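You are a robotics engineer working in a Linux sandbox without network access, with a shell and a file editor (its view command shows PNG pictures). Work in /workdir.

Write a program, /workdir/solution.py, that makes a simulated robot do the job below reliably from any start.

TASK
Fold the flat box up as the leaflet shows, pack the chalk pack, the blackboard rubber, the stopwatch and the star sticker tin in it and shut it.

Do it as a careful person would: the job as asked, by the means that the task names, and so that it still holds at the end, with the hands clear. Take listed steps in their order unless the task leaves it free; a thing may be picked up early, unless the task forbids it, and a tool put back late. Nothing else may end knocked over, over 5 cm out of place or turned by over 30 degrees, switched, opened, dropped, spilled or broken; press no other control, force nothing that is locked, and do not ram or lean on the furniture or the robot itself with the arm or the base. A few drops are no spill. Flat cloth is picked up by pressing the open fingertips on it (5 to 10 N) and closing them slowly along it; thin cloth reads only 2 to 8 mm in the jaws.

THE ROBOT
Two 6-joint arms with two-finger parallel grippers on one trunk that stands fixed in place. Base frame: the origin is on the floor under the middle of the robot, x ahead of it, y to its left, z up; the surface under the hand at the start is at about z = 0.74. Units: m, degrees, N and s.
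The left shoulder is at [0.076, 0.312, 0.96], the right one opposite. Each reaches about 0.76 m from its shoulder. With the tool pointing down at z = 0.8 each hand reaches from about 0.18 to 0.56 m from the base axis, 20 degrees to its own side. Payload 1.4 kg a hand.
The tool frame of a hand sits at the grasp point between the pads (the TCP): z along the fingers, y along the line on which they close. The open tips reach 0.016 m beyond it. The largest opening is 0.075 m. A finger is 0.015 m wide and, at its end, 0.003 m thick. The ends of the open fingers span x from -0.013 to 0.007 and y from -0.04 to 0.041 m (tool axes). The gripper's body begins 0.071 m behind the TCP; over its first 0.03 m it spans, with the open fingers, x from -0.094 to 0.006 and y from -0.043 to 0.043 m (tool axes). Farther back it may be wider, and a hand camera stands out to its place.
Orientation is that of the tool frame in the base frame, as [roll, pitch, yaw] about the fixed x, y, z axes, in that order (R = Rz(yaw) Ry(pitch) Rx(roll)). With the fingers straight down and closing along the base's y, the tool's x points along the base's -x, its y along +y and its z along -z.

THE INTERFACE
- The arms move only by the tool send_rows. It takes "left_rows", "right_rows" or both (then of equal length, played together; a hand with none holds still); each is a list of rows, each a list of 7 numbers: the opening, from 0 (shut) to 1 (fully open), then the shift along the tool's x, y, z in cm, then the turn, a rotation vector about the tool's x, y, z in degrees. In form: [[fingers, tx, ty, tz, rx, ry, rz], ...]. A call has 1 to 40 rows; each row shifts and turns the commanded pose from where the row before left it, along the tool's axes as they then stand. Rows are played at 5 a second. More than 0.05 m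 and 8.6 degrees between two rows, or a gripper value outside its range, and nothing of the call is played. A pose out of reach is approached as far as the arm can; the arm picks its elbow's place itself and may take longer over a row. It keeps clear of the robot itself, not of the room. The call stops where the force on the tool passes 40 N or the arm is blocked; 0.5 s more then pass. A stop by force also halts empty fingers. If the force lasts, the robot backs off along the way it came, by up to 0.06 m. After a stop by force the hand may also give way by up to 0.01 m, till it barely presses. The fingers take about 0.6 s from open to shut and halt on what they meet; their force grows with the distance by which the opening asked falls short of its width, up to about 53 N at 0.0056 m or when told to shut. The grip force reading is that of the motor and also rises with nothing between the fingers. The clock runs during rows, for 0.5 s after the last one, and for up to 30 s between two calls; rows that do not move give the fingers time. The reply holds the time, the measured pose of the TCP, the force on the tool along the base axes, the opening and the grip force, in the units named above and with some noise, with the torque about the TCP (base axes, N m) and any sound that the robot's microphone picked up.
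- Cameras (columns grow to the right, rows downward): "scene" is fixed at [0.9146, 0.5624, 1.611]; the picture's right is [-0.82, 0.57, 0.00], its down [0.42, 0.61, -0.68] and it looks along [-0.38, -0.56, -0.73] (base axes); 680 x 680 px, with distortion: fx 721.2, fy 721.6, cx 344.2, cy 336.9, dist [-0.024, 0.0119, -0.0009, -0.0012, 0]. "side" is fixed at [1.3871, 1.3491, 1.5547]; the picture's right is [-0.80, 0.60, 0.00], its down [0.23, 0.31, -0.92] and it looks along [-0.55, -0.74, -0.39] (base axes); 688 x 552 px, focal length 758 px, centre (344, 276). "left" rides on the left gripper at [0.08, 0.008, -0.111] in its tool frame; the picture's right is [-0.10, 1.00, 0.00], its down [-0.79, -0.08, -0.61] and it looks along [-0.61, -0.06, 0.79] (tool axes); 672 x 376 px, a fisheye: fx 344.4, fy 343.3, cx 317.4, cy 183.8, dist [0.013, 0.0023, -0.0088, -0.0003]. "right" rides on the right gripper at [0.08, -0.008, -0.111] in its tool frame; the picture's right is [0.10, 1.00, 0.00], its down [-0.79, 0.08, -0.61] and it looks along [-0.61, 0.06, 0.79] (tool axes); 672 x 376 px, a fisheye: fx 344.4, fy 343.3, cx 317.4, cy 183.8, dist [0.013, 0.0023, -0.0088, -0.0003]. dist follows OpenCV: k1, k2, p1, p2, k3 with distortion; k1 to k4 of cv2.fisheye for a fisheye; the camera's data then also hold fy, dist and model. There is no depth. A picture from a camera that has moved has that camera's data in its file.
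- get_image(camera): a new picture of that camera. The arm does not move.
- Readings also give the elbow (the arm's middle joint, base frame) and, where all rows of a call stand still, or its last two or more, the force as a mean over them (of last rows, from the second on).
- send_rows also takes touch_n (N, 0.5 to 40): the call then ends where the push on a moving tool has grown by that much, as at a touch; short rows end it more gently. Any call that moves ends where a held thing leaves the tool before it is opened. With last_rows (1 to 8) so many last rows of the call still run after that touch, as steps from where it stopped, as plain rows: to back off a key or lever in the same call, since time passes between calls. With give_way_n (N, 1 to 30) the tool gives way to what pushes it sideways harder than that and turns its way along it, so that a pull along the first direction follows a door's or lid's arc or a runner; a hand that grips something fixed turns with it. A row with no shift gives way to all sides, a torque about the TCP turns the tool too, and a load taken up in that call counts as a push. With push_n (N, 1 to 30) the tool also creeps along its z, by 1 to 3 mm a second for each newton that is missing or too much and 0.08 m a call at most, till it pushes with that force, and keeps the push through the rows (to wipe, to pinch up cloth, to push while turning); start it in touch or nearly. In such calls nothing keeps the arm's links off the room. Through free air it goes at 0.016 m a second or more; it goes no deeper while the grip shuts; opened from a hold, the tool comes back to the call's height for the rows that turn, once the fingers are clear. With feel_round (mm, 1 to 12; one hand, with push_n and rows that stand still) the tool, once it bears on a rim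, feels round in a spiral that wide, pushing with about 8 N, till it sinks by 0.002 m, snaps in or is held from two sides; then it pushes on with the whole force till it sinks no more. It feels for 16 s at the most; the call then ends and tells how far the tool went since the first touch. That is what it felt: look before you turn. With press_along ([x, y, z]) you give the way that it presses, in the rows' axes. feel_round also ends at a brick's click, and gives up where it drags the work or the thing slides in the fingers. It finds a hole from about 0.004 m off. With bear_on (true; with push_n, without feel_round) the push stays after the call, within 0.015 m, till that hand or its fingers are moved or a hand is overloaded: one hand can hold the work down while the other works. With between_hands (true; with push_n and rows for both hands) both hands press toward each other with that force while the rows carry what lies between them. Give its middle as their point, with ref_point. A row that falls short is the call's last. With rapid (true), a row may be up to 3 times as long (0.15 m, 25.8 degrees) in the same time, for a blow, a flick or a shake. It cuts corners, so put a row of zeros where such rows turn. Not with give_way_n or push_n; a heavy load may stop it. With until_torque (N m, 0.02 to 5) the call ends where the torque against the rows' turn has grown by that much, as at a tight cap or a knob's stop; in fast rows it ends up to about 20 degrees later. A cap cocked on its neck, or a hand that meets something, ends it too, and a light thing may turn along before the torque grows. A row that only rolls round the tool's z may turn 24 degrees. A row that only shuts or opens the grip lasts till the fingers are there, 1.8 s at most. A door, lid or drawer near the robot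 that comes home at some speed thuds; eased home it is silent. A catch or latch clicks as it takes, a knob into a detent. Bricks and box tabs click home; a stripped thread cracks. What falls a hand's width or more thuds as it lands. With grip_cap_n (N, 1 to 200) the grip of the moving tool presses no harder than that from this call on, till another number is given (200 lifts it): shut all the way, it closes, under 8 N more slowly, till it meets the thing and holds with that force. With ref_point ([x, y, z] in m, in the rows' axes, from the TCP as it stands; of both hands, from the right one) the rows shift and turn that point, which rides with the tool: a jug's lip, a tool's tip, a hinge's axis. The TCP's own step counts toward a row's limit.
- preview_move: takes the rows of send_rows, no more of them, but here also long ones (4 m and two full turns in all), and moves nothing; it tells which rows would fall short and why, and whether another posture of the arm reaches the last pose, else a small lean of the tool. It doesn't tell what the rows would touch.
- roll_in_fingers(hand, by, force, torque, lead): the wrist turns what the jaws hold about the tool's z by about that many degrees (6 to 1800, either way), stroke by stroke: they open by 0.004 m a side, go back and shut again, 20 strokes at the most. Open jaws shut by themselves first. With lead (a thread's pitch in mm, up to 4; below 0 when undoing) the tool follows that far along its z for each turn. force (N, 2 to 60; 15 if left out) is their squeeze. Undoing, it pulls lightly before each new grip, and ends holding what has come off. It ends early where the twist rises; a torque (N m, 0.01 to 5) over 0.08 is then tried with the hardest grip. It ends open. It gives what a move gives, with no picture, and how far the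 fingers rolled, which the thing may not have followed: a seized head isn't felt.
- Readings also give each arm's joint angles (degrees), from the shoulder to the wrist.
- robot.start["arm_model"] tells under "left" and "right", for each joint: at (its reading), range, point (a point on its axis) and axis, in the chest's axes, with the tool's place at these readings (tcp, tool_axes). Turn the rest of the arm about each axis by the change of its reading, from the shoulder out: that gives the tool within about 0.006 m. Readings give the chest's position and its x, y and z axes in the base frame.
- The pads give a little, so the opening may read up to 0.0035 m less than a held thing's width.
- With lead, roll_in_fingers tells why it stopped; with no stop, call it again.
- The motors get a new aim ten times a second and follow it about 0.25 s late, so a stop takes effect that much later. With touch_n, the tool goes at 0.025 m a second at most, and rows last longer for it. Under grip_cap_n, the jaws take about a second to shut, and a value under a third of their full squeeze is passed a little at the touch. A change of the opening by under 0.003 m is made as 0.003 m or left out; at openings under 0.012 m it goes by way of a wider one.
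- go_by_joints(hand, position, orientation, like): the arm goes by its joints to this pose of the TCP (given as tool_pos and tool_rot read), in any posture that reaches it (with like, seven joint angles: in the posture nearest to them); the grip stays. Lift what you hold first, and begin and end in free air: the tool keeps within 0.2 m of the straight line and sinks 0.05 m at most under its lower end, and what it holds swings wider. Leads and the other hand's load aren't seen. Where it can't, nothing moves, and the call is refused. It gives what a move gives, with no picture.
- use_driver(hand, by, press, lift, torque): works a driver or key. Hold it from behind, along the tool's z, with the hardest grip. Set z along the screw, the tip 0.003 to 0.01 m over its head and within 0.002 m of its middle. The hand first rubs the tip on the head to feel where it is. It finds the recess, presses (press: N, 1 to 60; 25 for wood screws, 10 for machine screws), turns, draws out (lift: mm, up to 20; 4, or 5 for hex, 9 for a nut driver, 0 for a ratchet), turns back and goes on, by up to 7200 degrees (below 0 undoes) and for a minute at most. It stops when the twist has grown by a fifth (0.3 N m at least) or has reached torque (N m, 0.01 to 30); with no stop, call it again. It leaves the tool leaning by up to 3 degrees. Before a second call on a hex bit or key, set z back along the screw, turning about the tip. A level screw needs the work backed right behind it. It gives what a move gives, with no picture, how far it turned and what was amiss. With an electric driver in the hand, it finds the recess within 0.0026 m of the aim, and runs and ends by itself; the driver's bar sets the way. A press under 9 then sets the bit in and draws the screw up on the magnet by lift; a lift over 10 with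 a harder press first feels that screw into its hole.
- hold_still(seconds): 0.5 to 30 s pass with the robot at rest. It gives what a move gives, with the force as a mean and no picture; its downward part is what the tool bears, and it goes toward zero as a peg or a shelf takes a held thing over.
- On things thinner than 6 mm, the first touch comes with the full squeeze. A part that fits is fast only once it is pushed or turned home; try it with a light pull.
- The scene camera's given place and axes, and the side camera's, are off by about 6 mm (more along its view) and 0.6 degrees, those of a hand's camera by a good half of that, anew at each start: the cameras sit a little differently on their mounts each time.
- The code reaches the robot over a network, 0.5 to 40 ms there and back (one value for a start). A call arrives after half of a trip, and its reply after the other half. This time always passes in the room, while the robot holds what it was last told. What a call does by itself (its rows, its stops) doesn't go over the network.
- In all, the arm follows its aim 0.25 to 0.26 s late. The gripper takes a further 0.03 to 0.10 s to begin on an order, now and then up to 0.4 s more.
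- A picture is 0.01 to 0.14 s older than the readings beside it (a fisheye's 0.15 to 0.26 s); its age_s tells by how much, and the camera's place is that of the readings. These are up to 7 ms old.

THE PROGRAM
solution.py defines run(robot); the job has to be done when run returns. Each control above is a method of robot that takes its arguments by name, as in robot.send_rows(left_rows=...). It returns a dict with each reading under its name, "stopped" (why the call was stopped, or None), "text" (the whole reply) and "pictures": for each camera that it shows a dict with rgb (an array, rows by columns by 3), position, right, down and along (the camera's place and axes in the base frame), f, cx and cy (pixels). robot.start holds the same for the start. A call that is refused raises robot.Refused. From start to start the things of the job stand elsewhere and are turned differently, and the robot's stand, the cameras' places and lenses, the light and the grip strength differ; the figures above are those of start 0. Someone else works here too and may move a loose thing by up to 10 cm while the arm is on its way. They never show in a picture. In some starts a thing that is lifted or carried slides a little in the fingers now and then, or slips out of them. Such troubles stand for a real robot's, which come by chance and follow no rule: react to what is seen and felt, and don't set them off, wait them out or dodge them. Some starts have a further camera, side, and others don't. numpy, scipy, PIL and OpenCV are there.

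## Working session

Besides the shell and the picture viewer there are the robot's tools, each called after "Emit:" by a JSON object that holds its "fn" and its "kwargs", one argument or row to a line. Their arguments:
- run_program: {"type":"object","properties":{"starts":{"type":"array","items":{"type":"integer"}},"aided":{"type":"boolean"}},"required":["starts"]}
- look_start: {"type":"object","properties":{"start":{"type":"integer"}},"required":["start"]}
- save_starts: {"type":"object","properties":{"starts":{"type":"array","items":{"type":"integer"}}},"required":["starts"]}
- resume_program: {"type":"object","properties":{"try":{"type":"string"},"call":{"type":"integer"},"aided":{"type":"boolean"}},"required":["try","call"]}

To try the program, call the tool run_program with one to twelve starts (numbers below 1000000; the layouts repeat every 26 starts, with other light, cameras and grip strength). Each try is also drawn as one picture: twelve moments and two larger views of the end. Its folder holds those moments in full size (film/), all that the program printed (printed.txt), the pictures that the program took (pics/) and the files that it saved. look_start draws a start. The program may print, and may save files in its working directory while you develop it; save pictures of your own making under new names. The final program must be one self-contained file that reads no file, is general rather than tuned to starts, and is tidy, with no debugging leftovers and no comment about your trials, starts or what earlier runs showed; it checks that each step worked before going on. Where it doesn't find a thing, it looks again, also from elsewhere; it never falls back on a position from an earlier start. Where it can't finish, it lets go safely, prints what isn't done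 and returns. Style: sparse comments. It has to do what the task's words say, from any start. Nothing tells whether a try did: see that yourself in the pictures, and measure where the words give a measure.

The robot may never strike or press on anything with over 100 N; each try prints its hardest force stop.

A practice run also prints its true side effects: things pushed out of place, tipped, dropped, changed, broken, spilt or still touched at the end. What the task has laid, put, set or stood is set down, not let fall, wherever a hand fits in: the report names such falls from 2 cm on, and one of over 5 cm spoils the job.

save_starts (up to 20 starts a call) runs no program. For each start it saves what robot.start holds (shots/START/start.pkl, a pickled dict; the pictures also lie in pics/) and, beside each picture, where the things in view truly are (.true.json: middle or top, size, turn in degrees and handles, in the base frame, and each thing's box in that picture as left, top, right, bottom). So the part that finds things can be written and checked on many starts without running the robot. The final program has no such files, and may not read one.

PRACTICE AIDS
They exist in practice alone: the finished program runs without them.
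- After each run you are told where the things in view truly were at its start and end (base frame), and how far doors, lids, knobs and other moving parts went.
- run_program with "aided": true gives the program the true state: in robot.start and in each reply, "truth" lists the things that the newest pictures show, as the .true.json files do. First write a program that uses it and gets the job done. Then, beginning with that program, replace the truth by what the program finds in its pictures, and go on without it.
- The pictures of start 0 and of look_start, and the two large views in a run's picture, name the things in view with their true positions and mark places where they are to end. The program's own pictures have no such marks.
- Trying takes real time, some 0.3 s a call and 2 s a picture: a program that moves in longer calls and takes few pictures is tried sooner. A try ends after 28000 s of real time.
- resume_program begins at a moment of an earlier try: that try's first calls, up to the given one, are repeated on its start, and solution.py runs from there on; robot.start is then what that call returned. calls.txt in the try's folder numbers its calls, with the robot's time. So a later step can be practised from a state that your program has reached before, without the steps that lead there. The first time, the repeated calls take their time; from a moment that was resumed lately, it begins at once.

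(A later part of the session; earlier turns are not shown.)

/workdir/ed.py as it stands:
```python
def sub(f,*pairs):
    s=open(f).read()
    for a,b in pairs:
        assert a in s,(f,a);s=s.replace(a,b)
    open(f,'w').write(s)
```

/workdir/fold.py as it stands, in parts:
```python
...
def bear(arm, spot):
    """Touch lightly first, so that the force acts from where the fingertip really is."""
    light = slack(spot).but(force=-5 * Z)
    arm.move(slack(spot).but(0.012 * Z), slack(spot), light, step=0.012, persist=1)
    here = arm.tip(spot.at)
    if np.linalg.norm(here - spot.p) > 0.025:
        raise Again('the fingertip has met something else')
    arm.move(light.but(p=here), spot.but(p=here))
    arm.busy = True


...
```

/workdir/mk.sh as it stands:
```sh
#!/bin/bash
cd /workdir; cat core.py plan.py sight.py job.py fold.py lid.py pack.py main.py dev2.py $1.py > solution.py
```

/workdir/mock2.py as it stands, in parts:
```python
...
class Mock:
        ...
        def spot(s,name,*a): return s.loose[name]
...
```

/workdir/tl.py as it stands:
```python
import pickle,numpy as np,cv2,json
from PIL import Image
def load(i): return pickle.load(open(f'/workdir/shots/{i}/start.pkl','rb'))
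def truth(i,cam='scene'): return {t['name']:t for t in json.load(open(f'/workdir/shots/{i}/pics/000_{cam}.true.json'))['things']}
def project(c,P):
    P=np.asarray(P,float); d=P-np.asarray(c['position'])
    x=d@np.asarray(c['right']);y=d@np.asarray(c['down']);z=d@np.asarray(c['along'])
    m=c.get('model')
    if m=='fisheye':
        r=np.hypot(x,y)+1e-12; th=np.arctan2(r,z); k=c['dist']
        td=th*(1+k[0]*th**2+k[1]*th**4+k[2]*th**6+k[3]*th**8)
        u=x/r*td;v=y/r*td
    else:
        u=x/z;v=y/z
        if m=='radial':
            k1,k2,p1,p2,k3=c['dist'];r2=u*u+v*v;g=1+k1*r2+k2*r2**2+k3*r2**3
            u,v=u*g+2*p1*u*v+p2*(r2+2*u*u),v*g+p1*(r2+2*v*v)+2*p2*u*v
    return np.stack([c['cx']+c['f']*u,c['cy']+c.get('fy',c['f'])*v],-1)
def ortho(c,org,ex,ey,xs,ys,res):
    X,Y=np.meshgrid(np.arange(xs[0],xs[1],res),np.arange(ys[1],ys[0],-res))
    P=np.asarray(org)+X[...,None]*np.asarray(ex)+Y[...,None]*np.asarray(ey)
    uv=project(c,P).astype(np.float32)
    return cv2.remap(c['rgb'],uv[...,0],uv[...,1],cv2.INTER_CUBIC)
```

```bash
cd /workdir && cat pack.py main.py dev2.py x4.py
```

```text
# ---------------------------------------------------------------- the things to pack


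def redness(view):
    """Near 0 for wood, card, the tray and all that is grey; green is below 0."""
    tint = view.soft @ [1, -2, 1] / (view.soft.sum(-1) + 15)
    return tint - np.median(tint)


def solid(mask):
    return 2.0 * ndimage.binary_fill_holes(cv2.morphologyEx(mask.astype(np.uint8), cv2.MORPH_CLOSE, np.ones((5, 5))))


def shows_red(view):
    return solid(redness(view) > 0.14)


def shows_green(view):
    return solid(redness(view) < -0.1)


def shows_white(view):
    least = view.soft.min(-1)
    bright = least > 1.5 * np.median(least[view.warm | is_blue(view.soft)])
    return solid(bright & (least > 0.68 * cv2.dilate(least, np.ones((13, 13)))))


def shows_tan(view):
    """Wood that is brighter than the tray, the table or the shadows beside it. Grey tells nothing."""
    tan, red = view.warm & (np.abs(redness(view)) < 0.12), np.log(view.soft[..., 0] + 10)
    known = 1.0 * (tan | is_blue(view.soft))
    usual = cv2.GaussianBlur(red * known, (0, 0), 14) / (cv2.GaussianBlur(known, (0, 0), 14) + 1e-6)
    return np.where(known, tan * np.clip(1 + (red - usual) / 0.07, 0, 2), 1)


ITEMS = {
    'star sticker tin': Thing((50, 50, 19), shows_red, is_round=True),
    'stopwatch': Thing((50, 50, 18), shows_white, is_round=True, patch=(0.92, 18)),
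    'blackboard rubber': Thing((90, 42, 21), shows_tan, patch=(1, 15)),
    'chalk pack': Thing((88, 48, 20), shows_green),
}
SLOTS = dict(zip(ITEMS, [(55, 35), (54, -27), (-37, 36), (-37, -28)]))
TRAY_FLOOR = 0.004
LEANS = np.array([-20, -10, 0, 10, 19, 28, 36, 44])
LIFT, STAND_OFF = 0.066 * Z, 0.068
PAD = np.array([-0.003, 0, 0.0075])


def crown_of(watch, view):
    """The stopwatch's hand points at its crown, which the fingers have to spare."""
    angles = np.arange(0, 360, 6)
    points = watch.origin + 0.018 * Z + np.array([heading(a) for a in angles])[:, None] * np.arange(7, 19)[:, None] * MM
    return angles[np.nan_to_num(sample(view.rgb[..., 1], view.project(points)).mean(1), nan=255).argmin()]


def riding(thing, old, new):
    turned = new.yaw - old.yaw
    return thing.at(new.origin + turn(Z, turned) @ (thing.origin - old.origin), thing.yaw + turned)


def reach_to(arm, thing):
    return np.hypot(*(thing.origin - [0.06, 0.3 * arm.side, 0])[:2])


def working_places(blank):
    """The box as it will stand while it is folded."""
    def at(place, folds):
        return blank.at((*place[:2], TABLE), place[2]).folded(folds)

    sides = {'left side': 90, 'right side': 90}
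    return [between(blank, at(SIDES_PLACE, {}), 0.6), at(SIDES_PLACE, {}), at(EARS_PLACE, sides), at(FRONT_PLACE, sides),
            at(FLAP_PLACES['left wing'], {name: 90 for name in LOCKED} | {'back': 40, 'lid': 5, 'left back ear': 90})]


def grasps(arm, thing, twists, play, obstacles):
    """For each lean, the grip across the thing that leaves most room, and that room."""
    cameras = [thing.yaw + twist + flip for twist in twists for flip in (0, 180)]
    aims = [Aim(thing.origin + (12.5 + 0.08 * abs(lean)) * MM * Z, attitude(camera, lean, camera), (thing.size[1] + play) * MM, at=PAD)
            for lean in LEANS for camera in cameras]
    room = margins(arm, [[aim, aim.but(LIFT), backed(aim, STAND_OFF * (play > 10))] for aim in aims], obstacles).reshape(len(LEANS), -1)
    return [aims[i * len(cameras) + k] for i, k in enumerate(room.argmax(1))], room.max(1)


def rim_grips(tray):
    grips = []
    for side, along, flip, lean in product(range(4), range(-80, 81, 40), (90, -90), (-15, 0, 15, 30, 42)):
        spot = turn(Z, 90 * side) @ [tray.size[side % 2] / 2 - 2, along, TRAY_FLOOR / MM]
        camera = tray.yaw + 90 * side + flip
        grips.append(Aim(tray.point(spot), attitude(camera, lean, camera), 0.026, at=TIP + X * np.interp(lean, [-9, 9], [-0.007, 0.007])))
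    return grips


class Packer(Lidder):
    def __init__(self, robot):
        super().__init__(robot)
        self.loose, self.packed, self.tray_home = {}, {}, None

    def floor_under(self, p):
        if (np.abs(self.box.local(p)[:2]) < [100, 85]).all():
            return TABLE + 0.003
        return TABLE + TRAY_FLOOR * (self.tray.distance(p * [1, 1, 0] + (TABLE + 0.006) * Z) == 0)

    def spot(self, name, view, near, *radii):
        """The item as the view shows it, if it does; the nearer to where it is expected, the less is asked."""
        guess = ITEMS[name].at([*near.origin[:2], TABLE + TRAY_FLOOR], near.yaw)
        for radius in radii:
            thing, score = guess.found([view], radius)
            self.note(name, score)
            if score > min(0.38 + 0.7 * radius, 0.52) and self.table.support(thing.origin) > -0.03:
                yaw = crown_of(thing, view) if name == 'stopwatch' else thing.yaw
                return thing.at([*thing.origin[:2], self.floor_under(thing.origin)], yaw)
        return None

    def take_stock(self, wanted):
        """Find the tray and what is still to be packed; look from elsewhere till the wanted item is among it."""
        self.stand_aside(self.tray.outline())
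        view = self.scene_view()
        self.tray = self.tray.found([view], 0.2)[0]
        spotted = {name: self.spot(name, view, self.tray, 0.11, 0.3) for name in ITEMS if name not in self.packed}
        self.loose = {name: thing for name, thing in spotted.items() if thing and (name != wanted or self.goes[name] % 4 < 3)}
        for attempt in range(6 * bool(wanted)):
            if wanted in self.loose:
                return
            arm, near = self.arms[attempt % 2], (self.tray, self.box)[attempt // 2 % 2]
            with suppress(Again):
                for aim in self.viewpoints(arm, self.tray.at(near.origin, near.yaw).outline())[:1]:
                    self.go({arm: aim})
                    thing = self.spot(wanted, self.hand_view(arm), near, 0.11, 0.22)
                    self.loose.update({wanted: thing} if thing else {})
        if wanted and wanted not in self.loose:
            self.goes[wanted] = 0
            raise Again(f'the {wanted} is not to be seen')

    def slot(self, name):
        return ITEMS[name].at(self.box.point((*SLOTS[name], 3)), self.box.yaw)

    def puts(self, arm, name):
        twists = range(0, 180, 20) if ITEMS[name].is_round else [0]
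        return grasps(arm, self.slot(name), twists, 7, [Grown(thing, -0.008) for thing in [self.box, *self.packed.values()]])

    def picks(self, arm, name, loose):
        twists = range(-40, 41, 20) if name == 'stopwatch' else range(0, 180, 20) if ITEMS[name].is_round else [0]
        others = [thing for other, thing in {**loose, **self.packed}.items() if other != name]
        return grasps(arm, loose[name], twists, 20, [self.table] + [Grown(thing, -0.008) for thing in [self.box, *others]])

    def transfer(self, name, loose, puts):
        """The best way to take the item to its slot: its room, the arm, the grip and the put."""
        options = []
        for arm, (ends, end_room) in puts.items():
            starts, room = self.picks(arm, name, loose)
            room = np.min([room, end_room, np.interp(LEANS, [28, 36, 44], [1, 0.004, 0])], 0)
            i = np.argmax(np.minimum(room, 0.02) - 2e-4 * np.abs(LEANS))
            options.append((room[i], arm, starts[i], ends[i]))
        return max(options, key=lambda option: option[0])

    def tray_path(self, goal):
        """The best way to slide the tray to the goal by its rim: its room, the arm and the path."""
        stages = [between(self.tray, goal, t) for t in np.linspace(0, 1, 5)]
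        grips, options = rim_grips(self.tray), []
        for arm in self.arms:
            ends = np.array([[inverse(arm.side, aim.tcp, aim.R)[1] for aim in (grip, carried(grip, self.tray, goal))] for grip in grips])
            own = [grips[i] for i in np.argsort(-ends.min(1))[:30]]
            paths = [[carried(grip, self.tray, stage) for stage in stages] for grip in own]
            room = margins(arm, [path + [path[0].but(0.04 * Z), path[-1].but(0.04 * Z)] for path in paths], [self.box, self.table])
            room = np.min([room] + [Sweep(arm, own).gap_from(thing) + 0.006 for thing in self.loose.values()], 0)
            i = np.argmax(np.minimum(room, 0.02) - [2e-4 * lean_of(grip) for grip in own])
            options.append((room[i], arm, paths[i]))
        return max(options, key=lambda option: option[0])

    def tray_fits(self, goal, gap=0.025):
        stages = [between(self.tray, goal, t) for t in (0, 0.25, 0.5, 0.75, 1)]
        gaps = [tray_gap(stage, edge_points(self.box)) for stage in stages]
        return (self.table.support(goal.origin) > 0.075 and self.table.distance(goal.outline()).min() > 0.01
                and goal.outline()[:, 0].min() > 0.18 and gaps[-1] > gap and min(gaps) > min(gaps[0] - 0.004, 0.6 * gap))

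    def tray_goals(self, near):
        """Places for the tray ever farther from a given one, each with a measure of how far."""
        for effort in np.linspace(0, 1.7, 3000) ** (1 / 3):
            x, y, turned = unit(self.chance.normal(size=3)) * effort * [0.25, 0.25, 110]
            yield effort, near.at(near.origin + [x, y, 0], near.yaw + turned)

    def handier_tray(self, wanted):
        """A place for the tray from which the wanted item, and as many others as may be, can be packed."""
        names = sorted(self.loose, key=lambda name: name != wanted)
        puts = {name: {arm: self.puts(arm, name) for arm in self.arms} for name in names}
        puts = {name: {arm: put for arm, put in own.items() if put[1].max() > 0} for name, own in puts.items()}
        best, tried = (-np.inf, None), 0
        for effort, goal in self.tray_goals(self.tray):
            loose = {name: riding(thing, self.tray, goal) for name, thing in self.loose.items()}
            if best[0] > 0.014 * len(names) - 0.01 * effort or tried > 120:
                break
            if min(max(reach_to(arm, thing) for thing in loose.values()) for arm in self.arms) < 0.59 and self.tray_fits(goal):
                tried += 1
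                rooms = np.array([self.transfer(name, loose, puts[name])[0] if puts[name] else -1 for name in names])
                score = np.clip(rooms, -0.004, 0.014).sum() + 3 * min(rooms[0] - 0.006, 0) - 0.01 * effort
                if score > best[0]:
                    best = max(best, (score + 3 * min(self.tray_path(goal)[0] - 0.008, 0), goal if effort else None), key=lambda b: b[0])
        return best[1]

    def tray_aside(self):
        """A place for the tray, if it stands where the box is to be folded."""
        needed = np.concatenate([edge_points(box) for box in working_places(self.box)])
        if tray_gap(self.tray, needed) < 0.012:
            goals = ((effort, goal) for effort, goal in self.tray_goals(self.tray) if tray_gap(goal, needed) > 0.035 and self.tray_fits(goal))
            handy = sorted(islice(goals, 150), key=lambda option: option[0] + 12 * max(reach_to(self.left, option[1]) - 0.5, 0))
            return max((goal for _, goal in handy[:25]), key=lambda goal: min(self.tray_path(goal)[0], 0.01), default=None)

    def tray_back(self):
        """The next place for the tray on its way home, unless it is there."""
        def astray(tray):
            return np.hypot(np.linalg.norm(tray.origin - self.tray_home.origin), 0.002 * wrap(tray.yaw - self.tray_home.yaw))

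        if astray(self.tray) < 0.026:
            self.tray_home = None
            return None
        return next((goal for _, goal in self.tray_goals(self.tray_home) if astray(goal) < 0.8 * astray(self.tray)
                     and self.tray_fits(goal, 0.006) and self.tray_path(goal)[0] > 0.002), None)

    def slide_tray(self, goal):
        room, arm, path = self.tray_path(goal)
        self.note('tray', room, *(goal.origin - self.tray.origin)[:2], (goal.yaw - self.tray.yaw) / 1000)
        self.go({arm: path[0].but(0.04 * Z)}, *self.loose.values())
        before, self.tray = self.tray, self.tray.found([self.scene_view(), self.hand_view(arm)], 0.12)[0]
        if np.linalg.norm(before.outline() - self.tray.outline(), axis=1).max() > 0.012 or room < -0.008:
            raise Again('the tray is not to be had this way')
        self.tray_home = self.tray_home or self.tray
        grip = carried(path[0], before, self.tray).but(force=-3 * Z)
        arm.move(slack(grip).but(0.02 * Z))
        take(arm, grip)
        path = [carried(grip.but(width=0), self.tray, between(self.tray, goal, t)) for t in np.linspace(0, 1, 9)]
        self.tray = goal
        arm.follow(*path, path[-1], path[-1], step=0.012, degrees=4, most=6)
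        arm.relax()
        arm.aim = arm.aim.but(p=arm.tip(arm.aim.at))
        let_go(arm, 24, 0.05)

    def holds(self, arm, name):
        return arm.width > 0.7 * ITEMS[name].size[1] * MM

    def pick_up(self, arm, name, pick):
        """Check with the hand's camera that the item is still there, and close gently on it."""
        before, thing = self.loose[name], self.spot(name, self.hand_view(arm), self.loose[name], 0.03)
        turned = 0 if before.is_round or not thing else wrap(thing.yaw - before.yaw, 180)
        if not thing or np.linalg.norm(thing.origin - before.origin) > 0.025 or abs(turned) > 15:
            raise Again(f'the {name} has moved')
        pick = carried(pick, before, thing.at(thing.origin, before.yaw + turned))
        arm.move(backed(pick, 0.045))
        arm.move(pick, pick, step=0.012)
        arm.settle()
        pick = pick.but(width=0)
        arm.move(*[pick] * 8, grip_cap_n=12)
        if not self.holds(arm, name):
            raise Again('the fingers are empty')
        arm.load = (thing.outline() - pick.tcp) @ pick.R
        return pick

    def carry_low(self, arm, goal, others):
        """Keep the load just clear of the walls and over the table, in case it slips."""
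        start, line = arm.aim, joint_line(arm, arm.aim, goal)
        shares, aside = np.linspace(0, 1, len(line)), unit(np.cross(goal.p - start.p, Z))
        other = Sweep(self.other(arm), [self.other(arm).aim])
        for up, out, late in product((0, 0.025, 0.06, 0.1), (0, 0.03, -0.03, 0.07, -0.07, 0.11, -0.11), (1, 2, 0.6)):
            path = [goal.but(p=start.p + (goal.p - start.p) * t + (up * Z + out * aside) * np.sin(np.pi * t ** late), R=aim.R)
                    for t, aim in zip(shares, line)]
            room = margins(arm, [[aim] for aim in path], [self.box, *self.around, *others], other)
            if room.min() > min(0.012, room[0] - 0.003, room[-1] - 0.003):
                return arm.move(*path, step=0.03)
        self.go({arm: goal}, *others)

    def set_down(self, arm, put):
        held = put.but(width=0)
        arm.move(held.but(0.015 * Z), step=0.015)
        arm.move(held, held.but(force=-2 * Z), step=0.006)
        width = arm.width / MM
        arm.load = arm.load[:0]
        arm.move(*widths(held, width - 2, width + 4, *[width + 9] * 3), put.but(0.025 * Z, width=(width + 9) * MM), step=0.012)
        arm.move(arm.aim.but(p=put.p + LIFT), grip_cap_n=200)
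        return width

    def pack_item(self, name):
        puts = {arm: self.puts(arm, name) for arm in self.arms}
        yield np.sort(puts[self.left if self.tray.origin[1] > -0.1 else self.right][1])[-3]
        self.take_stock(name)
        room, arm, pick, put = self.transfer(name, self.loose, puts)
        if room < 0.005 and self.floor_under(self.loose[name].origin) == TABLE + TRAY_FLOOR and self.goes['tray'] < 4:
            self.goes['tray'] += 1
            goal = self.handier_tray(name)
            if goal:
                return self.slide_tray(goal)
        self.goes[name] += 1
        if room < -0.008:
            raise Again(f'no room to take the {name}')
        self.note(name, room, lean_of(pick) / 1000)
        others = [self.loose[other] for other in self.loose if other != name]
        self.go({arm: backed(pick, STAND_OFF), self.other(arm): parking(self.other(arm))[0]}, *self.loose.values())
        pick = self.pick_up(arm, name, pick)
        try:
            arm.move(pick.but(0.02 * Z), pick.but(LIFT), step=0.012)
            self.carry_low(arm, put.but(LIFT, width=0), others)
            self.confirm({arm: arm.aim}, *others)
            if self.set_down(arm, put) > 0.7 * ITEMS[name].size[1]:
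                self.packed[name] = self.slot(name)
        except Again:
            if len(arm.load) and self.holds(arm, name):
                arm.move(arm.aim.but(p=[*arm.aim.p[:2], max(arm.aim.p[2], pick.p[2] + LIFT[2])]), persist=1)
                self.carry_low(arm, pick.but(LIFT), others)
                self.set_down(arm, pick)
            raise
        finally:
            arm.load = arm.load[:0]

    def shift_tray(self, next_place):
        for _ in range(6):
            try:
                self.take_stock(None)
                goal = next_place()
                if not goal:
                    return
                self.slide_tray(goal)
            except Again as reason:
                self.note(reason)
                self.free_hands()

    def prepare(self):
        self.survey()
        self.shift_tray(self.tray_aside)

    def pack(self):
        for name in ITEMS:
            self.achieve(f'packing the {name}', lambda: self.pack_item(name), lambda _: name in self.packed, LAST_PLACE, 10)
        self.kept_free = self.tray_home and Grown(self.tray_home, 0.012)

    def withdraw(self):
        with suppress(GiveUp, Again):
            self.free_hands()
            if self.tray_home:
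                self.shift_tray(self.tray_back)
        with suppress(Again):
            self.go({arm: parking(arm)[0] for arm in self.arms})


# ---------------------------------------------------------------- the job


def do_job(job):
    stages = {'finding the flat box': job.prepare, 'folding its walls': job.walls, 'folding its lid': job.lid_flaps,
              'packing it': job.pack, 'shutting it': job.close}
    for i, stage in enumerate(stages.values()):
        try:
            stage()
        except (GiveUp, Again, job.bot.robot.Refused) as reason:
            print(f'Stuck at: {reason}. Not done: {", ".join(list(stages)[i:])}.')
            break
    else:
        print('The box is folded, packed and shut.')
    job.withdraw()
    if job.tray_home:
        print('Not done: putting the tray back.')


def run(robot):
    do_job(Packer(robot))

import pickle,os,sys,time,traceback
SHORT={'left side':'Ls','right side':'Rs','left front ear':'LF','right front ear':'RF','left back ear':'LB','right back ear':'RB','front':'F','inner':'I','back':'B','lid':'lid','tuck':'tk','left wing':'Lw','right wing':'Rw'}
LONG={'front':'front wall','top':'wall top','inner':'inner wall','back':'back wall','tuck':'lid flap','left wing':'left lid wing','right wing':'right lid wing'}
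I=lambda v:'('+','.join('%d'%round(x) for x in v)+')'
class Proxy:
    def __init__(s,robot): s.robot,s.start,s.Refused,s.n,s.truth,s.fresh,s.t=robot,robot.start,robot.Refused,0,{},set(),0;s.take(robot.start)
    def take(s,r):
        s.t=r.get('time_s',s.t)
        if r.get('truth'): s.fresh={x['name'] for x in r['truth']};s.truth.update({x['name']:x for x in r['truth']})
    def __getattr__(s,k):
        def f(**kw):
            s.n+=1;t0=time.time();r=getattr(s.robot,k)(**kw);TIMES[k]+=time.time()-t0;s.take(r)
            for c,p in r.get('pictures',{}).items(): p['n']=s.n
            if k in('send_rows','hold_still') and JOB[0] and JOB[0].table and kw.get('seconds',9)>2: say('  .',arms=[a for a in JOB[0].arms if a.name+'_rows' in kw or a.busy],reply=r)
            return r
        return f
TIMES=Counter();T0=time.time();JOB=[None];VERBOSE=False;LOG=[];STATES={};SEEN=set()
def true_box(P):
    t=P.truth;fb=t['flat box'];yaw=fb['yaw']
    if {'flat box back wall','flat box front wall'}<=P.fresh:
        d=np.array(t['flat box back wall']['pivot'])-t['flat box front wall']['pivot'];yaw=np.degrees(np.arctan2(d[1],d[0]))-90
    a={k:t['flat box '+LONG.get(k,k)]['now'] for k in NAMES if 'flat box '+LONG.get(k,k) in t};a['inner']=a['top']=(a.get('inner',0)+a.get('top',0))/2
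    return Box([*fb['centre'][:2],.74],yaw).folded(a)
def say(tag,arms=(),reply=None,show=None):
    job=JOB[0];P=job.bot.robot;b=job.box;out=f'{tag} #{P.n} t{P.t:.0f}'
    if 'flat box' in P.truth:
        T=true_box(P);out+=f" d{I(b.local(T.origin)[:2])}{wrap(T.yaw-b.yaw):+.0f}"+(f" tilt{P.truth['flat box']['tilt']}" if P.truth['flat box']['tilt']>1 else '')
        for k in SHORT:
            fresh='flat box '+LONG.get(k,k) in P.fresh
            if reply is not None:
                if fresh and abs(T.angles[k]-b.angles[k])>3: out+=f' {SHORT[k]}={T.angles[k]:.0f}'
            elif k in(show or()) or fresh and abs(T.angles[k]-b.angles[k])>3.5: out+=f" {SHORT[k]}={b.angles[k]:.0f}/{T.angles[k]:.0f}{'' if fresh else '?'}"
    else: out+=' '+I([*b.origin[:2]*1000,b.yaw])+''.join(f' {SHORT[k]}={b.angles[k]:.0f}' for k in show or())
    if reply is not None:
        old=job.bot.reply;job.bot.reply=reply
        if ' I=' in out or ' F=' in out: out+=' T%.0f'%P.truth.get('flat box wall top',{}).get('now',-1)
        for h in arms: out+=f" |{h.name[0]} {I(b.local(h.tip(h.aim.at)))}{'e'+I(b.R.T@e*1000) if np.linalg.norm(e:=h.tip(h.aim.at)-h.aim.p)>.005 and h.aim.p[2]<.8 else ''} F{I(b.R.T@h.read('ft_force'))} w{1000*h.width:.0f}"
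        job.bot.reply=old
        out+=''.join(' '+l[:60] for l in reply['text'].split('\n') if 'click' in l or 'thud' in l or 'stopped' in l)
    if reply is not None: out=re.sub(r' (LF|RF|Ls|Rs)=(8[7-9]|9[0-5])| t\d+','',out).replace('stopped in row','STOP')
    if reply is None or VERBOSE: print(out)
    else: MOVES.append(out)
MOVES=[];_print=print;QUIET=False;SUM=[]
def print(*a,**k):
    line=' '.join(map(str,a));MOVES.append(line)
    if not QUIET or re.match('Stuck|The box|Not done|real|.*Error',line,re.S): _print(line)
def snapshot(job):
    d={k:v for k,v in vars(job).items() if k not in('bot','arms','left','right','lenses','scene','table')}
    d['tray']=job.tray and(job.tray.origin,job.tray.yaw)
    return pickle.dumps(plain(dict(job=d,arms=[{k:v for k,v in vars(a).items() if k!='bot'} for a in job.arms],n=job.bot.robot.n)))
def plain(x):
    if isinstance(x,Box): return ('Box',x.origin,x.yaw,x.angles)
    if isinstance(x,Aim): return ('Aim',vars(x))
    if isinstance(x,Grown): return None
    if isinstance(x,Thing): return ('Thing',[k for k,v in THINGS().items() if v.colour is x.colour][0],x.origin,x.yaw)
    if isinstance(x,dict): return {k:plain(v) for k,v in x.items()}
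    if isinstance(x,list): return [plain(v) for v in x]
    return x
THINGS=lambda:{'tray':TRAY,**globals().get('ITEMS',{})}
def rich(x):
    if isinstance(x,tuple) and x and isinstance(x[0],str):
        return Box(*x[1:]) if x[0]=='Box' else Aim(**x[1]) if x[0]=='Aim' else THINGS()[x[1]].at(*x[2:]) if x[0]=='Thing' else x
    if isinstance(x,dict): return {k:rich(v) for k,v in x.items()}
    if isinstance(x,list): return [rich(v) for v in x]
    return x
LASTROWS=[0]
def instrument(cls):
    hb=View.hidden_by;View.hidden_by=lambda v,*b:(setattr(v,'balls',b),hb(v,*b))[1]
    rows=Bot.rows
    def rows2(s,p): LASTROWS[0]=rows(s,p);return LASTROWS[0]
    Bot.rows=rows2
    look,survey,achieve,trk=cls.look,cls.survey,cls.achieve,track
    def track2(views,box,doubts):
        r=trk(views,box,doubts);track2.last=f'v{len(views)} s{r[2]:.2f}'
        P=JOB[0].bot.robot
        LOG.append(dict(n=P.n,views=[(v.lens,v.pose) for v in views],balls=[getattr(v,'balls',None) for v in views],prior=plain(box),doubts=dict(doubts),truth='flat box' in P.truth and plain(true_box(P)),fresh=set(P.fresh)));return r
    globals()['track']=track2
    def look2(s,*a,**k):
        d=s.outcomes[0];r=look(s,*a,**k);say('  look '+track2.last+' '+I([*s.box.origin[:2]*1000,wrap(s.box.yaw)]),show=d);STATES[s.bot.robot.n]=snapshot(s);return r
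    def survey2(s):
        survey(s);say('survey '+I([*s.box.origin[:2]*1000,s.box.yaw]));STATES[s.bot.robot.n]=snapshot(s)
    def achieve2(s,what,*a,**k):
        if not a[1](s.box.angles): print(what,'at',I([*s.box.origin[:2]*1000,s.box.yaw]))
        SUM.append(' '+''.join(x[0] for x in what.split()[-3:] if x not in('the','in','up'))+':')
        try: return achieve(s,what,*a,**k)
        finally: SUM.append('!'*(s.goes['setback']-1))
    for nm in('carry','drag','slide_tray'): setattr(cls,nm,(lambda f,c:lambda s,g:(SUM.append(c),f(s,g))[1])(getattr(cls,nm),nm[0]))
    cls.look,cls.survey,cls.achieve=look2,survey2,achieve2
    def note(s,*w):
        if isinstance(w[0],Short):
            k=min(int(n) for n in re.findall(r'fall short\D*(\d+)',str(w[0])))-1;row=LASTROWS[0][min(k,len(LASTROWS[0])-1)]
            w=(re.sub(r'would fall short|the arm would|; short.*','',str(w[0])),[(I(np.degrees(v[1]['q'])),round(1000*Sweep(a,[v[1]['aim']]).room[0]),round(1000*Sweep(a,[v[1]['aim']]).gap_to(Sweep(s.other(a),[s.other(a).aim]))[0])) for a,v in row.items()],[I(np.degrees(a.q)) for a in s.arms])
        if 0: w=(re.sub(r'row \d+.*?\(|; no clear.*|; another.*','',str(w[0])),'gap',float(Sweep(s.left,[s.left.aim]).gap_to(Sweep(s.right,[s.right.aim]))[0]),'room',[round(1000*Sweep(a,[a.aim]).room[0]) for a in s.arms],[I(np.degrees(a.q)) for a in s.arms])
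        if w[0] in globals().get('ITEMS',()) and len(w)==2: return MOVES.append('    %s %.2f'%w)
        if w[0] in('left','right'): return MOVES.append('    '+' '.join(str(round(1000*x) if isinstance(x,(float,np.floating)) else x) for x in w))
        note0(s,*w)
    cls.note=note
    note0=lambda s,*w:print('   ',*[round(1000*x) if isinstance(x,(float,np.floating)) else str(x)[:200] for x in w])
def begin(robot,cls,run=None,call=None):
    instrument(cls);P=Proxy(robot)
    if run:
        import glob;d=pickle.load(open(glob.glob(f'/workdir/runs/{run}*/state.pkl')[0],'rb'));st=rich(pickle.loads(d['states'][call]));STATES.update({k:v for k,v in d['states'].items() if k<=call})
        P.n=call;first=robot.start if 'left_tool_pos' in robot.start else P.hold_still(seconds=.5)
        P.start=dict(first,pictures=d['pictures']);job=cls(P);vars(job).update(st['job']);job.outcomes=[{}];job.goes=Counter(job.goes);job.tray=TRAY.at(*st['job']['tray']);job.scene.pose=d['scene']
        job.table=Table.__new__(Table);vars(job.table).update(d['table'])
        for a,v in zip(job.arms,st['arms']): vars(a).update(v)
    else: job=cls(P)
    JOB[0]=job;return job
def finish(job,pics=True):
    print('real s',round(time.time()-T0),'cpu',round(time.process_time()),re.sub(r' \w+:(?= |$)','',''.join(SUM)))
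    open('moves.txt','w').write('\n'.join(MOVES))
    pickle.dump(dict(states=STATES,pictures=job.bot.robot.start['pictures'],scene=job.scene.pose,table=job.table and vars(job.table)),open('state.pkl','wb'))
    if pics:
        for e in LOG: e['views']=[({k:v for k,v in l.items() if k!='rgb'},cv2.imencode('.png',l['rgb'])[1],p) for l,p in e['views']]
        pickle.dump(LOG,open('log.pkl','wb'))
def err():
    e=sys.exc_info()[1]
    return repr(e) if isinstance(e,GiveUp) else '\n'.join(l for l in traceback.format_exc().split('\n') if '^^' not in l and '~~' not in l)[-500:]
def run(robot):
    global QUIET
    job=begin(robot,Packer);QUIET=True
    try: do_job(job)
    except Exception: print(err())
    finally: finish(job)
```

```bash
cd /workdir && export OMP_NUM_THREADS=1 OPENBLAS_NUM_THREADS=1 && python - <<E
from ed import sub
sub('fold.py',("    if np.linalg.norm(here - spot.p) > 0.025:\n","    if here[2] > spot.p[2] + 0.02:\n"))
E
cat mock2.py | head -70; time python mock2.py "j.shift_tray(j.tray_aside);j.walls()" 7 21 | cut -c1-400
```

```text
"""kinematic dry run over layouts: mock2.py 'method names' starts..."""
import sys,os,time,pickle,traceback
from tl import load,truth
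from multiprocessing import Pool
src=''.join(open(f'/workdir/{f}.py').read() for f in('core','plan','sight','job','fold','lid','pack') if os.path.exists(f'/workdir/{f}.py'));exec(src)
I=lambda v:'('+','.join('%d'%round(x) for x in v)+')'

def rpy(a): return Rotation.from_euler('xyz',a,degrees=True).as_matrix()
class Mock:
    class Refused(Exception): pass
    least=.0025
    def __init__(s,n):
        s.start=load(n);s.st={h:[np.array(s.start[h+'_tool_pos']),rpy(s.start[h+'_tool_rot']),1] for h in('left','right')};s.t=0;s.n=0
    def reply(s):
        r=dict(s.start);s.n+=1
        for h,(p,R,g) in s.st.items():
            r[h+'_tool_pos']=p.tolist();r[h+'_tool_rot']=Rotation.from_matrix(R).as_euler('xyz',degrees=True).tolist();r[h+'_grip_width']=max(g*.075,s.least)
        return r
    def play(s,kw,real):
        for h in s.st:
            p,R,g=s.st[h]
            for i,row in enumerate(kw.get(h+'_rows',[])):
                row=np.array(row);assert np.linalg.norm(row[1:4])<=5 and np.linalg.norm(row[4:])<=8.6,row
                p=p+R@row[1:4]/100;R=R@spin(np.radians(row[4:]));g=row[0]
                q,m=inverse(1 if h=='left' else -1,p,R)
                if not real and (m<-19 or np.minimum(q-LOW,HIGH-q).min()<-.035): return f'{h} hand would fall short: row {i+1} {np.degrees(q).round()}'
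            if real: s.st[h]=[p,R,g]
        return ''
    def send_rows(s,**kw): s.play(kw,True);return s.reply()
    def hold_still(s,seconds): return s.reply()
    def preview_move(s,**kw): s.n+=1;return dict(text=s.play(kw,False),stopped=None)
BENDS=[];_cf=Arm.command_for
def _cf2(s,aim):
    q,m=inverse(s.side,aim.tcp,aim.R);b=np.degrees(q[2]-CRANK);BENDS.append((b if b>.1 else m+20,s.name[0]));return _cf(s,aim)
Arm.command_for=_cf2
def layout(n):
    f=f'/workdir/v/lay{n}.pkl'
    if not os.path.exists(f):
        v=View(load(n)['pictures']['scene']);fb=truth(n)['flat box'];box=Box([*fb['centre'][:2],.74],fb['yaw']);b=search(v,box,.05,range(-4,5))[1]
        Q=turn(Z,box.yaw-b.yaw);v.pose=box.origin+Q@(v.pose[0]-b.origin),Q@v.pose[1];resect(v,box,SCENE_DOUBT,(8,5,3));vs=[v]
        P=load(n)['pictures'];vs+=[View(P['side'])] if n in(4,6,8,11,13,22,25) else []
        tr=TRAY.at((.5,.1,.74),0).found(vs,.55)[0];tb=Table(vs,box,tr)
        pickle.dump((box.origin,box.yaw,tr.origin,tr.yaw,vars(tb)),open(f,'wb'))
    o,y,tf,ty,tv=pickle.load(open(f,'rb'));tb=Table.__new__(Table);vars(tb).update(tv);return Box(o,y),TRAY.at(tf,ty),tb
def make(n):
    Base=globals().get('Packer') or globals().get('Lidder') or Folder
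    class J(Base):
        out='';evals=0
        def look(s,doubts=(),**k):
            pass
        def glance(s): return []
        def confirm(s,*a): pass
        def carry_low(s,*a):
            go=s.go;s.go=lambda *b:(setattr(s,'out',s.out+'HIGH'),go(*b));Base.carry_low(s,*a);del s.go
        def take_stock(s,w):
            s.stand_aside(s.tray.outline());s.loose={k:riding(t,s.tray0,s.tray) for k,t in s.items.items() if k not in s.packed}
        def spot(s,name,*a): return s.loose[name]
        def scene_view(s): pass
        def hand_view(s,a): pass
        def holds(s,*a): return True
        def set_down(s,*a): Base.set_down(s,*a);return 50
        def note(s,*w):
            if w[0] in('tray','guide') or w[0] in ITEMS: s.out+=' '+w[0][0]+I(1000*np.array(w[1:]))
            if len(w)==1 and 'nearly' not in str(w[0]): s.out+=f' !{str(w[0])[:50]}'
        def room_at(s,*a): s.evals+=1;return Base.room_at(s,*a)
        def carry(s,g): s.out+='c';Base.carry(s,g)
        def drag(s,g): s.out+='d';Base.drag(s,g)
        def achieve(s,what,step,*a,**k):
            def step2():
                for r in step(): s.last=r;yield r
7: |lbd 19(390,-150,-129) |rs 20 |ls 19 |rfec 20(385,-120,-151) |lfe 17 |rbe 20 |lbe 20 |fw 16 |fwc 9(387,-131,-143) [536c 19e 23s]
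21: |lb 13 |rs 12 |ls 19 |rfec 20(385,-120,-151) |lfe 20 |rbe 20 |lbe 20 |fw 16 |fwc 9(377,-131,-143) [520c 17e 23s]
real	0m23.918s
user	0m45.289s
sys	0m1.046s
```

```bash
cd /workdir && cat plan.py
```

```text
# ---------------------------------------------------------------- the box

TABLE = 0.74


def _panels():
    panels = {
        'base': (None, None, 0, (-101.5, 101.5, -86.5, 86.5)),
        'front': ('base', -Y, 86.5, (-101.5, 101.5, -135.6, -86.5)),
        'top': ('front', -Y, 135.6, (-98.5, 98.5, -142.4, -135.6)),
        'inner': ('top', -Y, 142.4, (-98.5, 98.5, -190.5, -142.4)),
        'back': ('base', Y, 86.5, (-101.5, 101.5, 86.5, 136.1)),
        'lid': ('back', Y, 136.1, (-97.5, 97.5, 136.1, 298.5)),
        'tuck': ('lid', Y, 298.5, (-92, 92, 298.5, 338.5)),
    }
    for s, side in ((-1, 'left'), (1, 'right')):
        def span(a, b):
            return tuple(sorted((s * a, s * b)))
        panels[f'{side} side'] = ('base', s * X, 101.5, span(101.5, 150.8) + (-83.2, 83.2))
        panels[f'{side} front ear'] = (f'{side} side', -Y, 83.2, span(104.5, 150) + (-142, -83.2))
        panels[f'{side} back ear'] = (f'{side} side', Y, 83.2, span(104.5, 150) + (83.2, 138))
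        panels[f'{side} wing'] = ('lid', s * X, 97.5, span(97.5, 137.8) + (150, 285))
    return panels


PANELS = _panels()  # parent, way out from the crease, the crease's distance, extent in the flat blank (mm)
MID = 1.4


class Box:
    """The blank's pose and its folds. Points are given in mm as they lie in the flat blank.

    The front wall's narrow top is taken to be folded as far as the inner wall.
    """

    def __init__(self, origin, yaw, angles=None):
        self.origin, self.yaw = np.array(origin, float), yaw
        self.angles = dict(angles or dict.fromkeys(PANELS, 0.0))
        self.R = turn(Z, yaw)
        self.frames = {'base': (self.R, self.origin)}

    def at(self, origin, yaw):
        return Box(origin, yaw, self.angles)

    def folded(self, angles):
        return Box(self.origin, self.yaw, {**self.angles, **angles})

    def resting_on(self, name):
        """The box tipped over so that this panel lies where it lay in the flat blank."""
        R, t = self.frame(name)
        box = self.folded({})
        box.frames['base'] = self.R @ R.T @ self.R, self.origin + self.R @ R.T @ (self.origin - t)
        return box

    def frame(self, name):
        if name not in self.frames:
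            parent, out, distance, _ = PANELS[name]
            R, t = self.frame(parent)
            crease = (out * distance + MID * Z) * MM
            fold = turn(np.cross(out, Z), self.angles['inner' if name == 'top' else name])
            self.frames[name] = R @ fold, t + R @ (crease - fold @ crease)
        return self.frames[name]

    def point(self, p, name='base'):
        R, t = self.frame(name)
        return t + np.asarray(p, float) @ R.T * MM

    def local(self, p, name='base'):
        R, t = self.frame(name)
        return (p - t) @ R / MM

    def aim(self, p, R, width=0, force=(0, 0, 0), name='base', at=TIP):
        axes = self.frame(name)[0]
        return Aim(self.point(p, name), axes @ R, width * MM, axes @ np.asarray(force, float), at)

    def distance(self, points, skip=()):
        nearest = np.full(points.shape[:-1], 1e3)
        for name, (_, _, _, (x0, x1, y0, y1)) in PANELS.items():
            if name not in skip and self.frame(name)[0][2, 2] < 0.99:
                p = self.local(points, name)
                nearest = np.minimum(nearest, np.linalg.norm(p - np.clip(p, [x0, y0, 0], [x1, y1, 3]), axis=-1))
        return nearest * MM


# ---------------------------------------------------------------- room to move

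FINGER_BALLS = np.array([[0, 2, 9, 5], [-14, 3, -3, 5], [0, 3, -5, 6], [-27, 5, -16, 7], [-6, 6, -20, 11], [-43, 8, -30, 10],
                         [-12, 12, -40, 14], [-38, 12, -46, 14], [-60, 11, -45, 12], [-76, 11, -58, 16],
                         [-90, 18, -59, 8], [-2, 19, -54, 9]]) * MM
HAND_BALLS = np.array([[-72, 22, -78, 25], [-72, -22, -78, 25], [-18, 22, -78, 25], [-18, -22, -78, 25], [-92, 31, -72, 10],
                       [-92, -31, -72, 10], [-44, 0, -120, 33], [88, 0, -121, 18], [40, 0, -117, 12], [-44, 0, -166, 37]]) * MM
LINK_BALLS = {3: np.array([[83, 7, 63, 44], [53, 2, 60, 45], [7, -3, 3, 57], [80, -18, 77, 25]]) * MM,
              2: np.array([[-7, -7, -5, 62], [42, -42, 42, 51], [140, -7, 22, 36], [224, 1, 11, 54]]) * MM,
              1: np.array([[83, -15, -6, 58]]) * MM}
RADII = np.concatenate([FINGER_BALLS, FINGER_BALLS, HAND_BALLS, *LINK_BALLS.values()])[:, 3]
FINGERS, BEHIND_FINGERS, PALM, HAND = slice(0, 24), slice(24, None), slice(24, 38), slice(0, 38)
ABOVE_PADS = [*range(5, 12), *range(17, 34)]


def arm_balls(side, q, width):
    p, R, joints, axes = forward(side, q)
    finger = FINGER_BALLS[:, :3] + width[..., None, None] / 2 * Y
    hand = np.concatenate([finger, finger * [1, -1, 1], HAND_BALLS[:, :3] + 0 * p[..., None, :]], -2)
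    balls, across = [p[..., None, :] + hand @ np.swapaxes(R, -1, -2)], axes[..., 1, :]
    for j, link in LINK_BALLS.items():
        along = unit(joints[..., j + 1, :] - joints[..., j, :])
        balls.append(joints[..., [j], :] + link[:, :3] @ np.stack([along, side * across, np.cross(along, across)], -2))
    return np.concatenate(balls, -2)


class Sweep:
    """An arm at many aims, as balls. The robot guards itself by the commanded pose, so that one is kept too."""

    def __init__(self, arm, aims):
        p, tcp, R, width, force = (np.array([getattr(aim, name) for aim in aims])
                                   for name in ('p', 'tcp', 'R', 'width', 'force'))
        q, margin = inverse(arm.side, tcp, R)
        commanded = arm.motor_joints(q) + push_torques(arm.side, q, p, force) / STIFFNESS
        self.balls, self.commanded = arm_balls(arm.side, q, width), arm_balls(arm.side, commanded, width)
        self.load = tcp[:, None] + arm.load @ np.swapaxes(R, 1, 2)
        x, y, z = np.moveaxis(self.commanded[:, :-3], -1, 0)
        beam = np.hypot(np.maximum(x - 0.164, 0), np.maximum(z - 0.852, 0))
        post = np.hypot(np.maximum(np.hypot(x - 0.063, np.abs(y) - 0.298) - 0.056, 0), np.maximum(z - 1.02, 0))
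        body = (np.minimum(beam, post) - RADII[:-3]).min(-1) - 0.005
        table = (self.balls[..., 2] - RADII)[:, BEHIND_FINGERS].min(-1) - TABLE
        limits = np.degrees(np.minimum(commanded - LOW, HIGH - commanded).min(-1))
        joints = np.min([margin + 8, limits, 152 - np.degrees(commanded[:, 2])], 0) * 0.002
        self.room = np.min([body, table, joints, (self.balls[..., 1] - RADII).min(-1) - arm.wall], 0)

    def gap_to(self, other):
        ours = self.commanded.astype(np.float32)
        own_squares, gap = (ours ** 2).sum(-1)[..., None], np.inf
        for theirs in other.commanded.astype(np.float32):
            squares = own_squares + (theirs ** 2).sum(-1) - 2 * ours @ theirs.T
            gap = np.minimum(gap, ((np.sqrt(np.abs(squares)) - RADII.astype(np.float32)).min(-1) - RADII).min(-1))
        return gap

    def gap_from(self, obstacle, part=HAND, **options):
        gaps = obstacle.distance(np.concatenate([self.balls[:, part], self.load], 1), **options)
        return (gaps - np.r_[RADII[part], np.zeros(self.load.shape[1])]).min(-1)


class Grown:
    def __init__(self, thing, by):
        self.thing, self.by = thing, by

    def distance(self, points):
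        return self.thing.distance(points) - self.by


def joint_line(arm, start, goal):
    q0, q1 = (inverse(arm.side, aim.tcp, aim.R)[0] for aim in (start, goal))
    n = int(np.degrees(np.abs(q1 - q0) * [1.4, 1.4, 1.4, 1, 1, 1]).max() / 7) + 1
    p, R = forward(arm.side, q0 + (q1 - q0) * np.linspace(0, 1, n + 1)[:, None])[:2]
    return [Aim(*pose, goal.width, at=np.zeros(3)) for pose in zip(p, R)]


def parking(arm):
    base = np.array([0.06, 0.3 * arm.side, 0])
    turns = -arm.side * np.array([-25, 5, 35, 60])
    return [Aim(np.maximum(base + reach * heading(a), [0, arm.wall + 0.115, 0.93]), attitude(a + 180, 20, a + 180), arm.aim.width)
            for a, reach in zip(turns, (0.31, 0.31, 0.33, 0.38))]


def shortfall(room, tight_start, tight_end):
    """How far a path comes too near to things, allowing for ends that are meant to be near them."""
    need, ramp = np.full(len(room), 0.015), 0.003 * np.arange(len(room)) - 0.004
    if tight_start:
        need = np.minimum(need, room[0] + ramp)
    if tight_end:
        need = np.minimum(need, room[-1] + ramp[::-1])
    return max(0, (need - room).max())


def air_around(sweep, obstacles, berth=0):
    return np.min([sweep.room + 0.007 - berth / 2, sweep.balls[:, FINGERS, 2].min(-1) - TABLE - 0.02]
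                  + [sweep.gap_from(thing) for thing in obstacles], 0)


def detours(arm, ends, obstacles, chance):
    """Some free poses not far from the ends of a way."""
    q = chance.choice([inverse(arm.side, aim.tcp, aim.R)[0] for aim in ends], 200) + chance.normal(0, 0.25, (200, 6))
    aims = [Aim(p, R, arm.aim.width, at=np.zeros(3)) for p, R in zip(*forward(arm.side, q)[:2])]
    return [aim for aim, room in zip(aims, air_around(Sweep(arm, aims), obstacles)) if room > 0.025][:8]


def travel(bot, goals, obstacles, berth, chance=None):
    """Take one or both hands to their goals through free air; the other one steps aside if it has to."""
    arms = bot.left, bot.right
    stops = [[arm.aim, goals.get(arm, arm.aim)] + parking(arm) for arm in arms]
    for arm, own in zip(arms, stops):
        own += [aim.but(Z * (0.93 - aim.p[2])) for aim in own[:2] if aim.p[2] < 0.9]
        if chance:
            own += detours(arm, own[:2], obstacles, chance)
        if arm.busy:
            del own[1:]
    still = [[Sweep(arm, [aim]) for aim in own] for arm, own in zip(arms, stops)]
    lines = {}

    def cost(k, a, b, other):
        if (k, a, b) not in lines:
            line = joint_line(arms[k], stops[k][a], stops[k][b])
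            sweep = Sweep(arms[k], line)
            lines[k, a, b] = line, sweep, air_around(sweep, obstacles, berth)
        line, sweep, room = lines[k, a, b]
        gap = sweep.gap_to(still[1 - k][other]) - berth
        begins = a == 0 and (other == 0 or other == 1 and arms[1 - k] not in goals)
        ends = b == 1 and (arms[1 - k].busy or other == 1 and arms[1 - k] in goals)
        return 4 + len(line) + (chance.uniform(0, 10) if chance else 0) + 1e4 * max(shortfall(room, a < 2, b < 2), shortfall(gap, begins, ends))

    queue, seen = [(0, (0, 0), [])], set()
    while queue:
        total, state, legs = heapq.heappop(queue)
        if total > 220:
            return False
        if all(at == 1 or arm not in goals for arm, at in zip(arms, state)):
            break
        if state not in seen:
            seen.add(state)
            for k in (0, 1):
                for b in range(1, len(stops[k])):
                    after = (b, state[1]) if k == 0 else (state[0], b)
                    if after not in seen:
                        heapq.heappush(queue, (total + cost(k, state[k], b, state[1 - k]), after, legs + [(k, state[k], b)]))
    for k, a, b in legs:
        line = lines[k, a, b][0]
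        try:
            arms[k].move(*line[1:], step=0.045, degrees=8)
        except Short:
            reached = np.argmin([np.linalg.norm(aim.p - arms[k].aim.tcp) for aim in line])
            arms[k].move(*line[reached::-1][1:] or line[:1], step=0.045, degrees=8)
            raise
        arms[k].aim = stops[k][b].but(force=np.zeros(3))
    return True
```

```bash
cd /workdir && export OMP_NUM_THREADS=1 OPENBLAS_NUM_THREADS=1 && time python mock2.py "j.shift_tray(j.tray_aside);j.walls()" | cut -c1-260; ./mk.sh x4
```

```text
0: |lbd 14(380,-140,-129) |rs 14 |ls 17 |rfec 20(385,-120,-151) |lfe 17 |rbe 20 |lbe 20 |fw 16 |fwc 9(387,-131,-143) [536c 19e 27s]
1: t(23,7,187,-39) |lbdd 19(380,-140,-129) |rs 14 |ls 17 |rfec 20(385,-120,-151) |lfe 20 |rbe 20 |lbe 20 |fw 16 |fwc 11(387,-121,-143) [576c 21e 34s]
2: t(18,-60,139,-8) |lbd 19(390,-150,-129) |rs 20 |ls 19 |rfec 20(385,-120,-151) |lfe 20 |rbe 20 |lbe 20 |fw 16 |fwc 9(387,-131,-143) [564c 19e 34s]
3: |lbd 15(379,-121,-128) |rs 12 |ls 19 |rfec 20(385,-120,-151) |lfe 17 |rbe 20 |lbe 20 |fw 16 |fwc 9(367,-121,-140) [536c 22e 32s]
4: |lbd 17(380,-120,-126) |rs 17 |ls 19 |rfec 20(385,-120,-151) |lfe 20 |rbe 20 |lbe 20 |fw 16 |fwc 9(377,-121,-143) [538c 19e 31s]
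5: t(16,-61,205,11) |lbd 18(387,-149,-129) |rs 18 |ls 19 |rfec 20(385,-120,-151) |lfe 17 |rbe 20 |lbe 20 |fw 16 |fwc 9(387,-131,-143) [562c 19e 35s]
6: t(28,43,35,7) |lbddd 18(380,-159,-118) |rs 20 |ls 15 |rfec 20(375,-120,-151) |lfe 20 |rbe 20 |lbe 20 |fw 15 |fwc 9(381,-123,-143) [590c 23e 42s]
7: |lbd 19(390,-150,-129) |rs 20 |ls 19 |rfec 20(385,-120,-151) |lfe 17 |rbe 20 |lbe 20 |fw 16 |fwc 9(387,-131,-143) [536c 19e 30s]
8: |lbd 17(371,-84,-124) |rs 11 |lsc 9(370,-90,-138) |rfec 20(375,-120,-154) |lfe 19 |rbe 20 |lbe 20 |fw 7 |fwc 4(355,-117,-149) [548c 63e 44s]
9: t(17,19,70,0) |lbd 18(390,-150,-129) |rs 20 |ls 19 |rfec 20(395,-120,-148) |lfec 20(405,-110,-151) |rbe 20 |lbe 20 |fw 19 |fw 8(398,-97,-151) [562c 20e 34s]
10: t(24,19,70,0) |lbd 19(395,-155,-129) |rs 20 |ls 17 |rfec 20(385,-120,-151) |lfe 20 |rbe 20 |lbe 20 |fw 16 |fwc 9(387,-131,-143) [564c 19e 35s]
11: t(20,-15,105,-8) |lbd 19(395,-157,-120) |rs 20 |ls 17 |rfec 20(385,-120,-151) |lfe 16 |rbe 20 |lbe 20 |fw 16 |fwc 9(387,-131,-143) [564c 19e 37s]
12: |lbd 18(390,-150,-129) |rs 20 |ls 19 |rfec 20(385,-120,-151) |lfe 17 |rbe 20 |lbe 20 |fw 16 |fwc 9(387,-131,-143) [536c 19e 30s]
13: |lbdd 17(380,-130,-126) |rs 20 |ls 19 |rfec 20(385,-120,-151) |lfe 17 |rbe 20 |lbe 20 |fw 16 |fwc 9(377,-121,-143) [552c 21e 34s]
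14: t(20,-9,92,-30) |lbd 19(380,-140,-129) |rs 14 |ls 17 |rfec 20(385,-120,-151) |lfe 20 |rbe 20 |lbe 20 |fw 16 |fwc 9(387,-131,-143) [562c 19e 34s]
15: t(21,87,28,-10) |lbd 9(380,-120,-135) |rsc 20(390,-110,-120) |ls 17 |rfec 20(375,-110,-151) |lfe 20 |rbe 20 |lbe 20 |fw 12 |fwcc 8(377,-111,-143) [590c 27e 42s]
16: |lbdd 17(380,-120,-123) |rs 20 |ls 17 |rfec 20(385,-110,-151) |lfec 20(375,-120,-151) |rbe 20 |lbe 20 |fw 15 |fwc 8(381,-104,-140) [566c 28e 40s]
17: t(19,-49,79,90) |lbd 18(390,-150,-129) |rs 20 |ls 19 |rfec 20(385,-120,-151) |lfe 17 |rbe 20 |lbe 20 |fw 16 |fwc 9(387,-131,-143) [562c 19e 36s]
18: |lbddd 19(388,-138,-128) |rs 14 |ls 17 |rfec 20(385,-100,-148) |lfe 19 |rbe 20 |lbe 20 |fw 16 |fwc 12(387,-111,-140) [566c 23e 33s]
19: |lbd 19(401,-148,-126) |rs 20 |ls 17 |rfec 20(425,-140,-148) |lfec 12(435,-140,-154) |rbe 20 |lbe 20 |fw 20 |fwc 14(411,-124,-140) [510c 19e 27s]
20: t(28,-48,188,49) |lbdd 19(390,-150,-129) |rs 20 |ls 19 |rfec 20(385,-120,-151) |lfe 20 |rbe 20 |lbe 20 |fw 16 |fwc 9(387,-131,-143) [578c 21e 35s]
21: |lb 13 |rs 12 |ls 19 |rfec 20(385,-120,-151) |lfe 20 |rbe 20 |lbe 20 |fw 16 |fwc 9(377,-131,-143) [520c 17e 27s]
22: t(28,17,65,34) |lbddd 18(378,-155,-116) |rs 20 |ls 18 |rfec 20(385,-120,-151) |lfe 13 |rbe 20 |lbe 20 |fw 16 |fwc 9(387,-131,-143) [594c 23e 42s]
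23: |lbd 17(393,-168,-121) |rs 17 |ls 16 |rfec 20(385,-120,-151) |lfe 17 |rbe 20 |lbe 20 |fw 16 |fwc 9(387,-131,-143) [538c 19e 29s]
24: t(20,37,49,18) |lbddd 19(389,-155,-127) |rs 20 |ls 18 |rfec 16(385,-130,-151) |lfe 17 |rbe 20 |lbe 20 |fw 16 |fwc 9(387,-131,-143) [592c 23e 37s]
25: t(24,34,110,-67) |lbdd 17(388,-160,-136) |rsc 20(390,-150,-129) |ls 19 |rfec 20(385,-120,-151) |lfe 20 |rbe 20 |lbe 20 |fw 16 |fwc 9(387,-131,-143) [590c 23e 40s]
real	7m38.211s
user	14m15.683s
sys	0m9.428s
```

```bash
cd /workdir && ./mk.sh x4 && tail -8 solution.py && grep -n "spot.p\[2\] + 0.02" solution.py
```

```text
    e=sys.exc_info()[1]
    return repr(e) if isinstance(e,GiveUp) else '\n'.join(l for l in traceback.format_exc().split('\n') if '^^' not in l and '~~' not in l)[-500:]
def run(robot):
    global QUIET
    job=begin(robot,Packer);QUIET=True
    try: do_job(job)
    except Exception: print(err())
    finally: finish(job)
1374:    if here[2] > spot.p[2] + 0.02:
```

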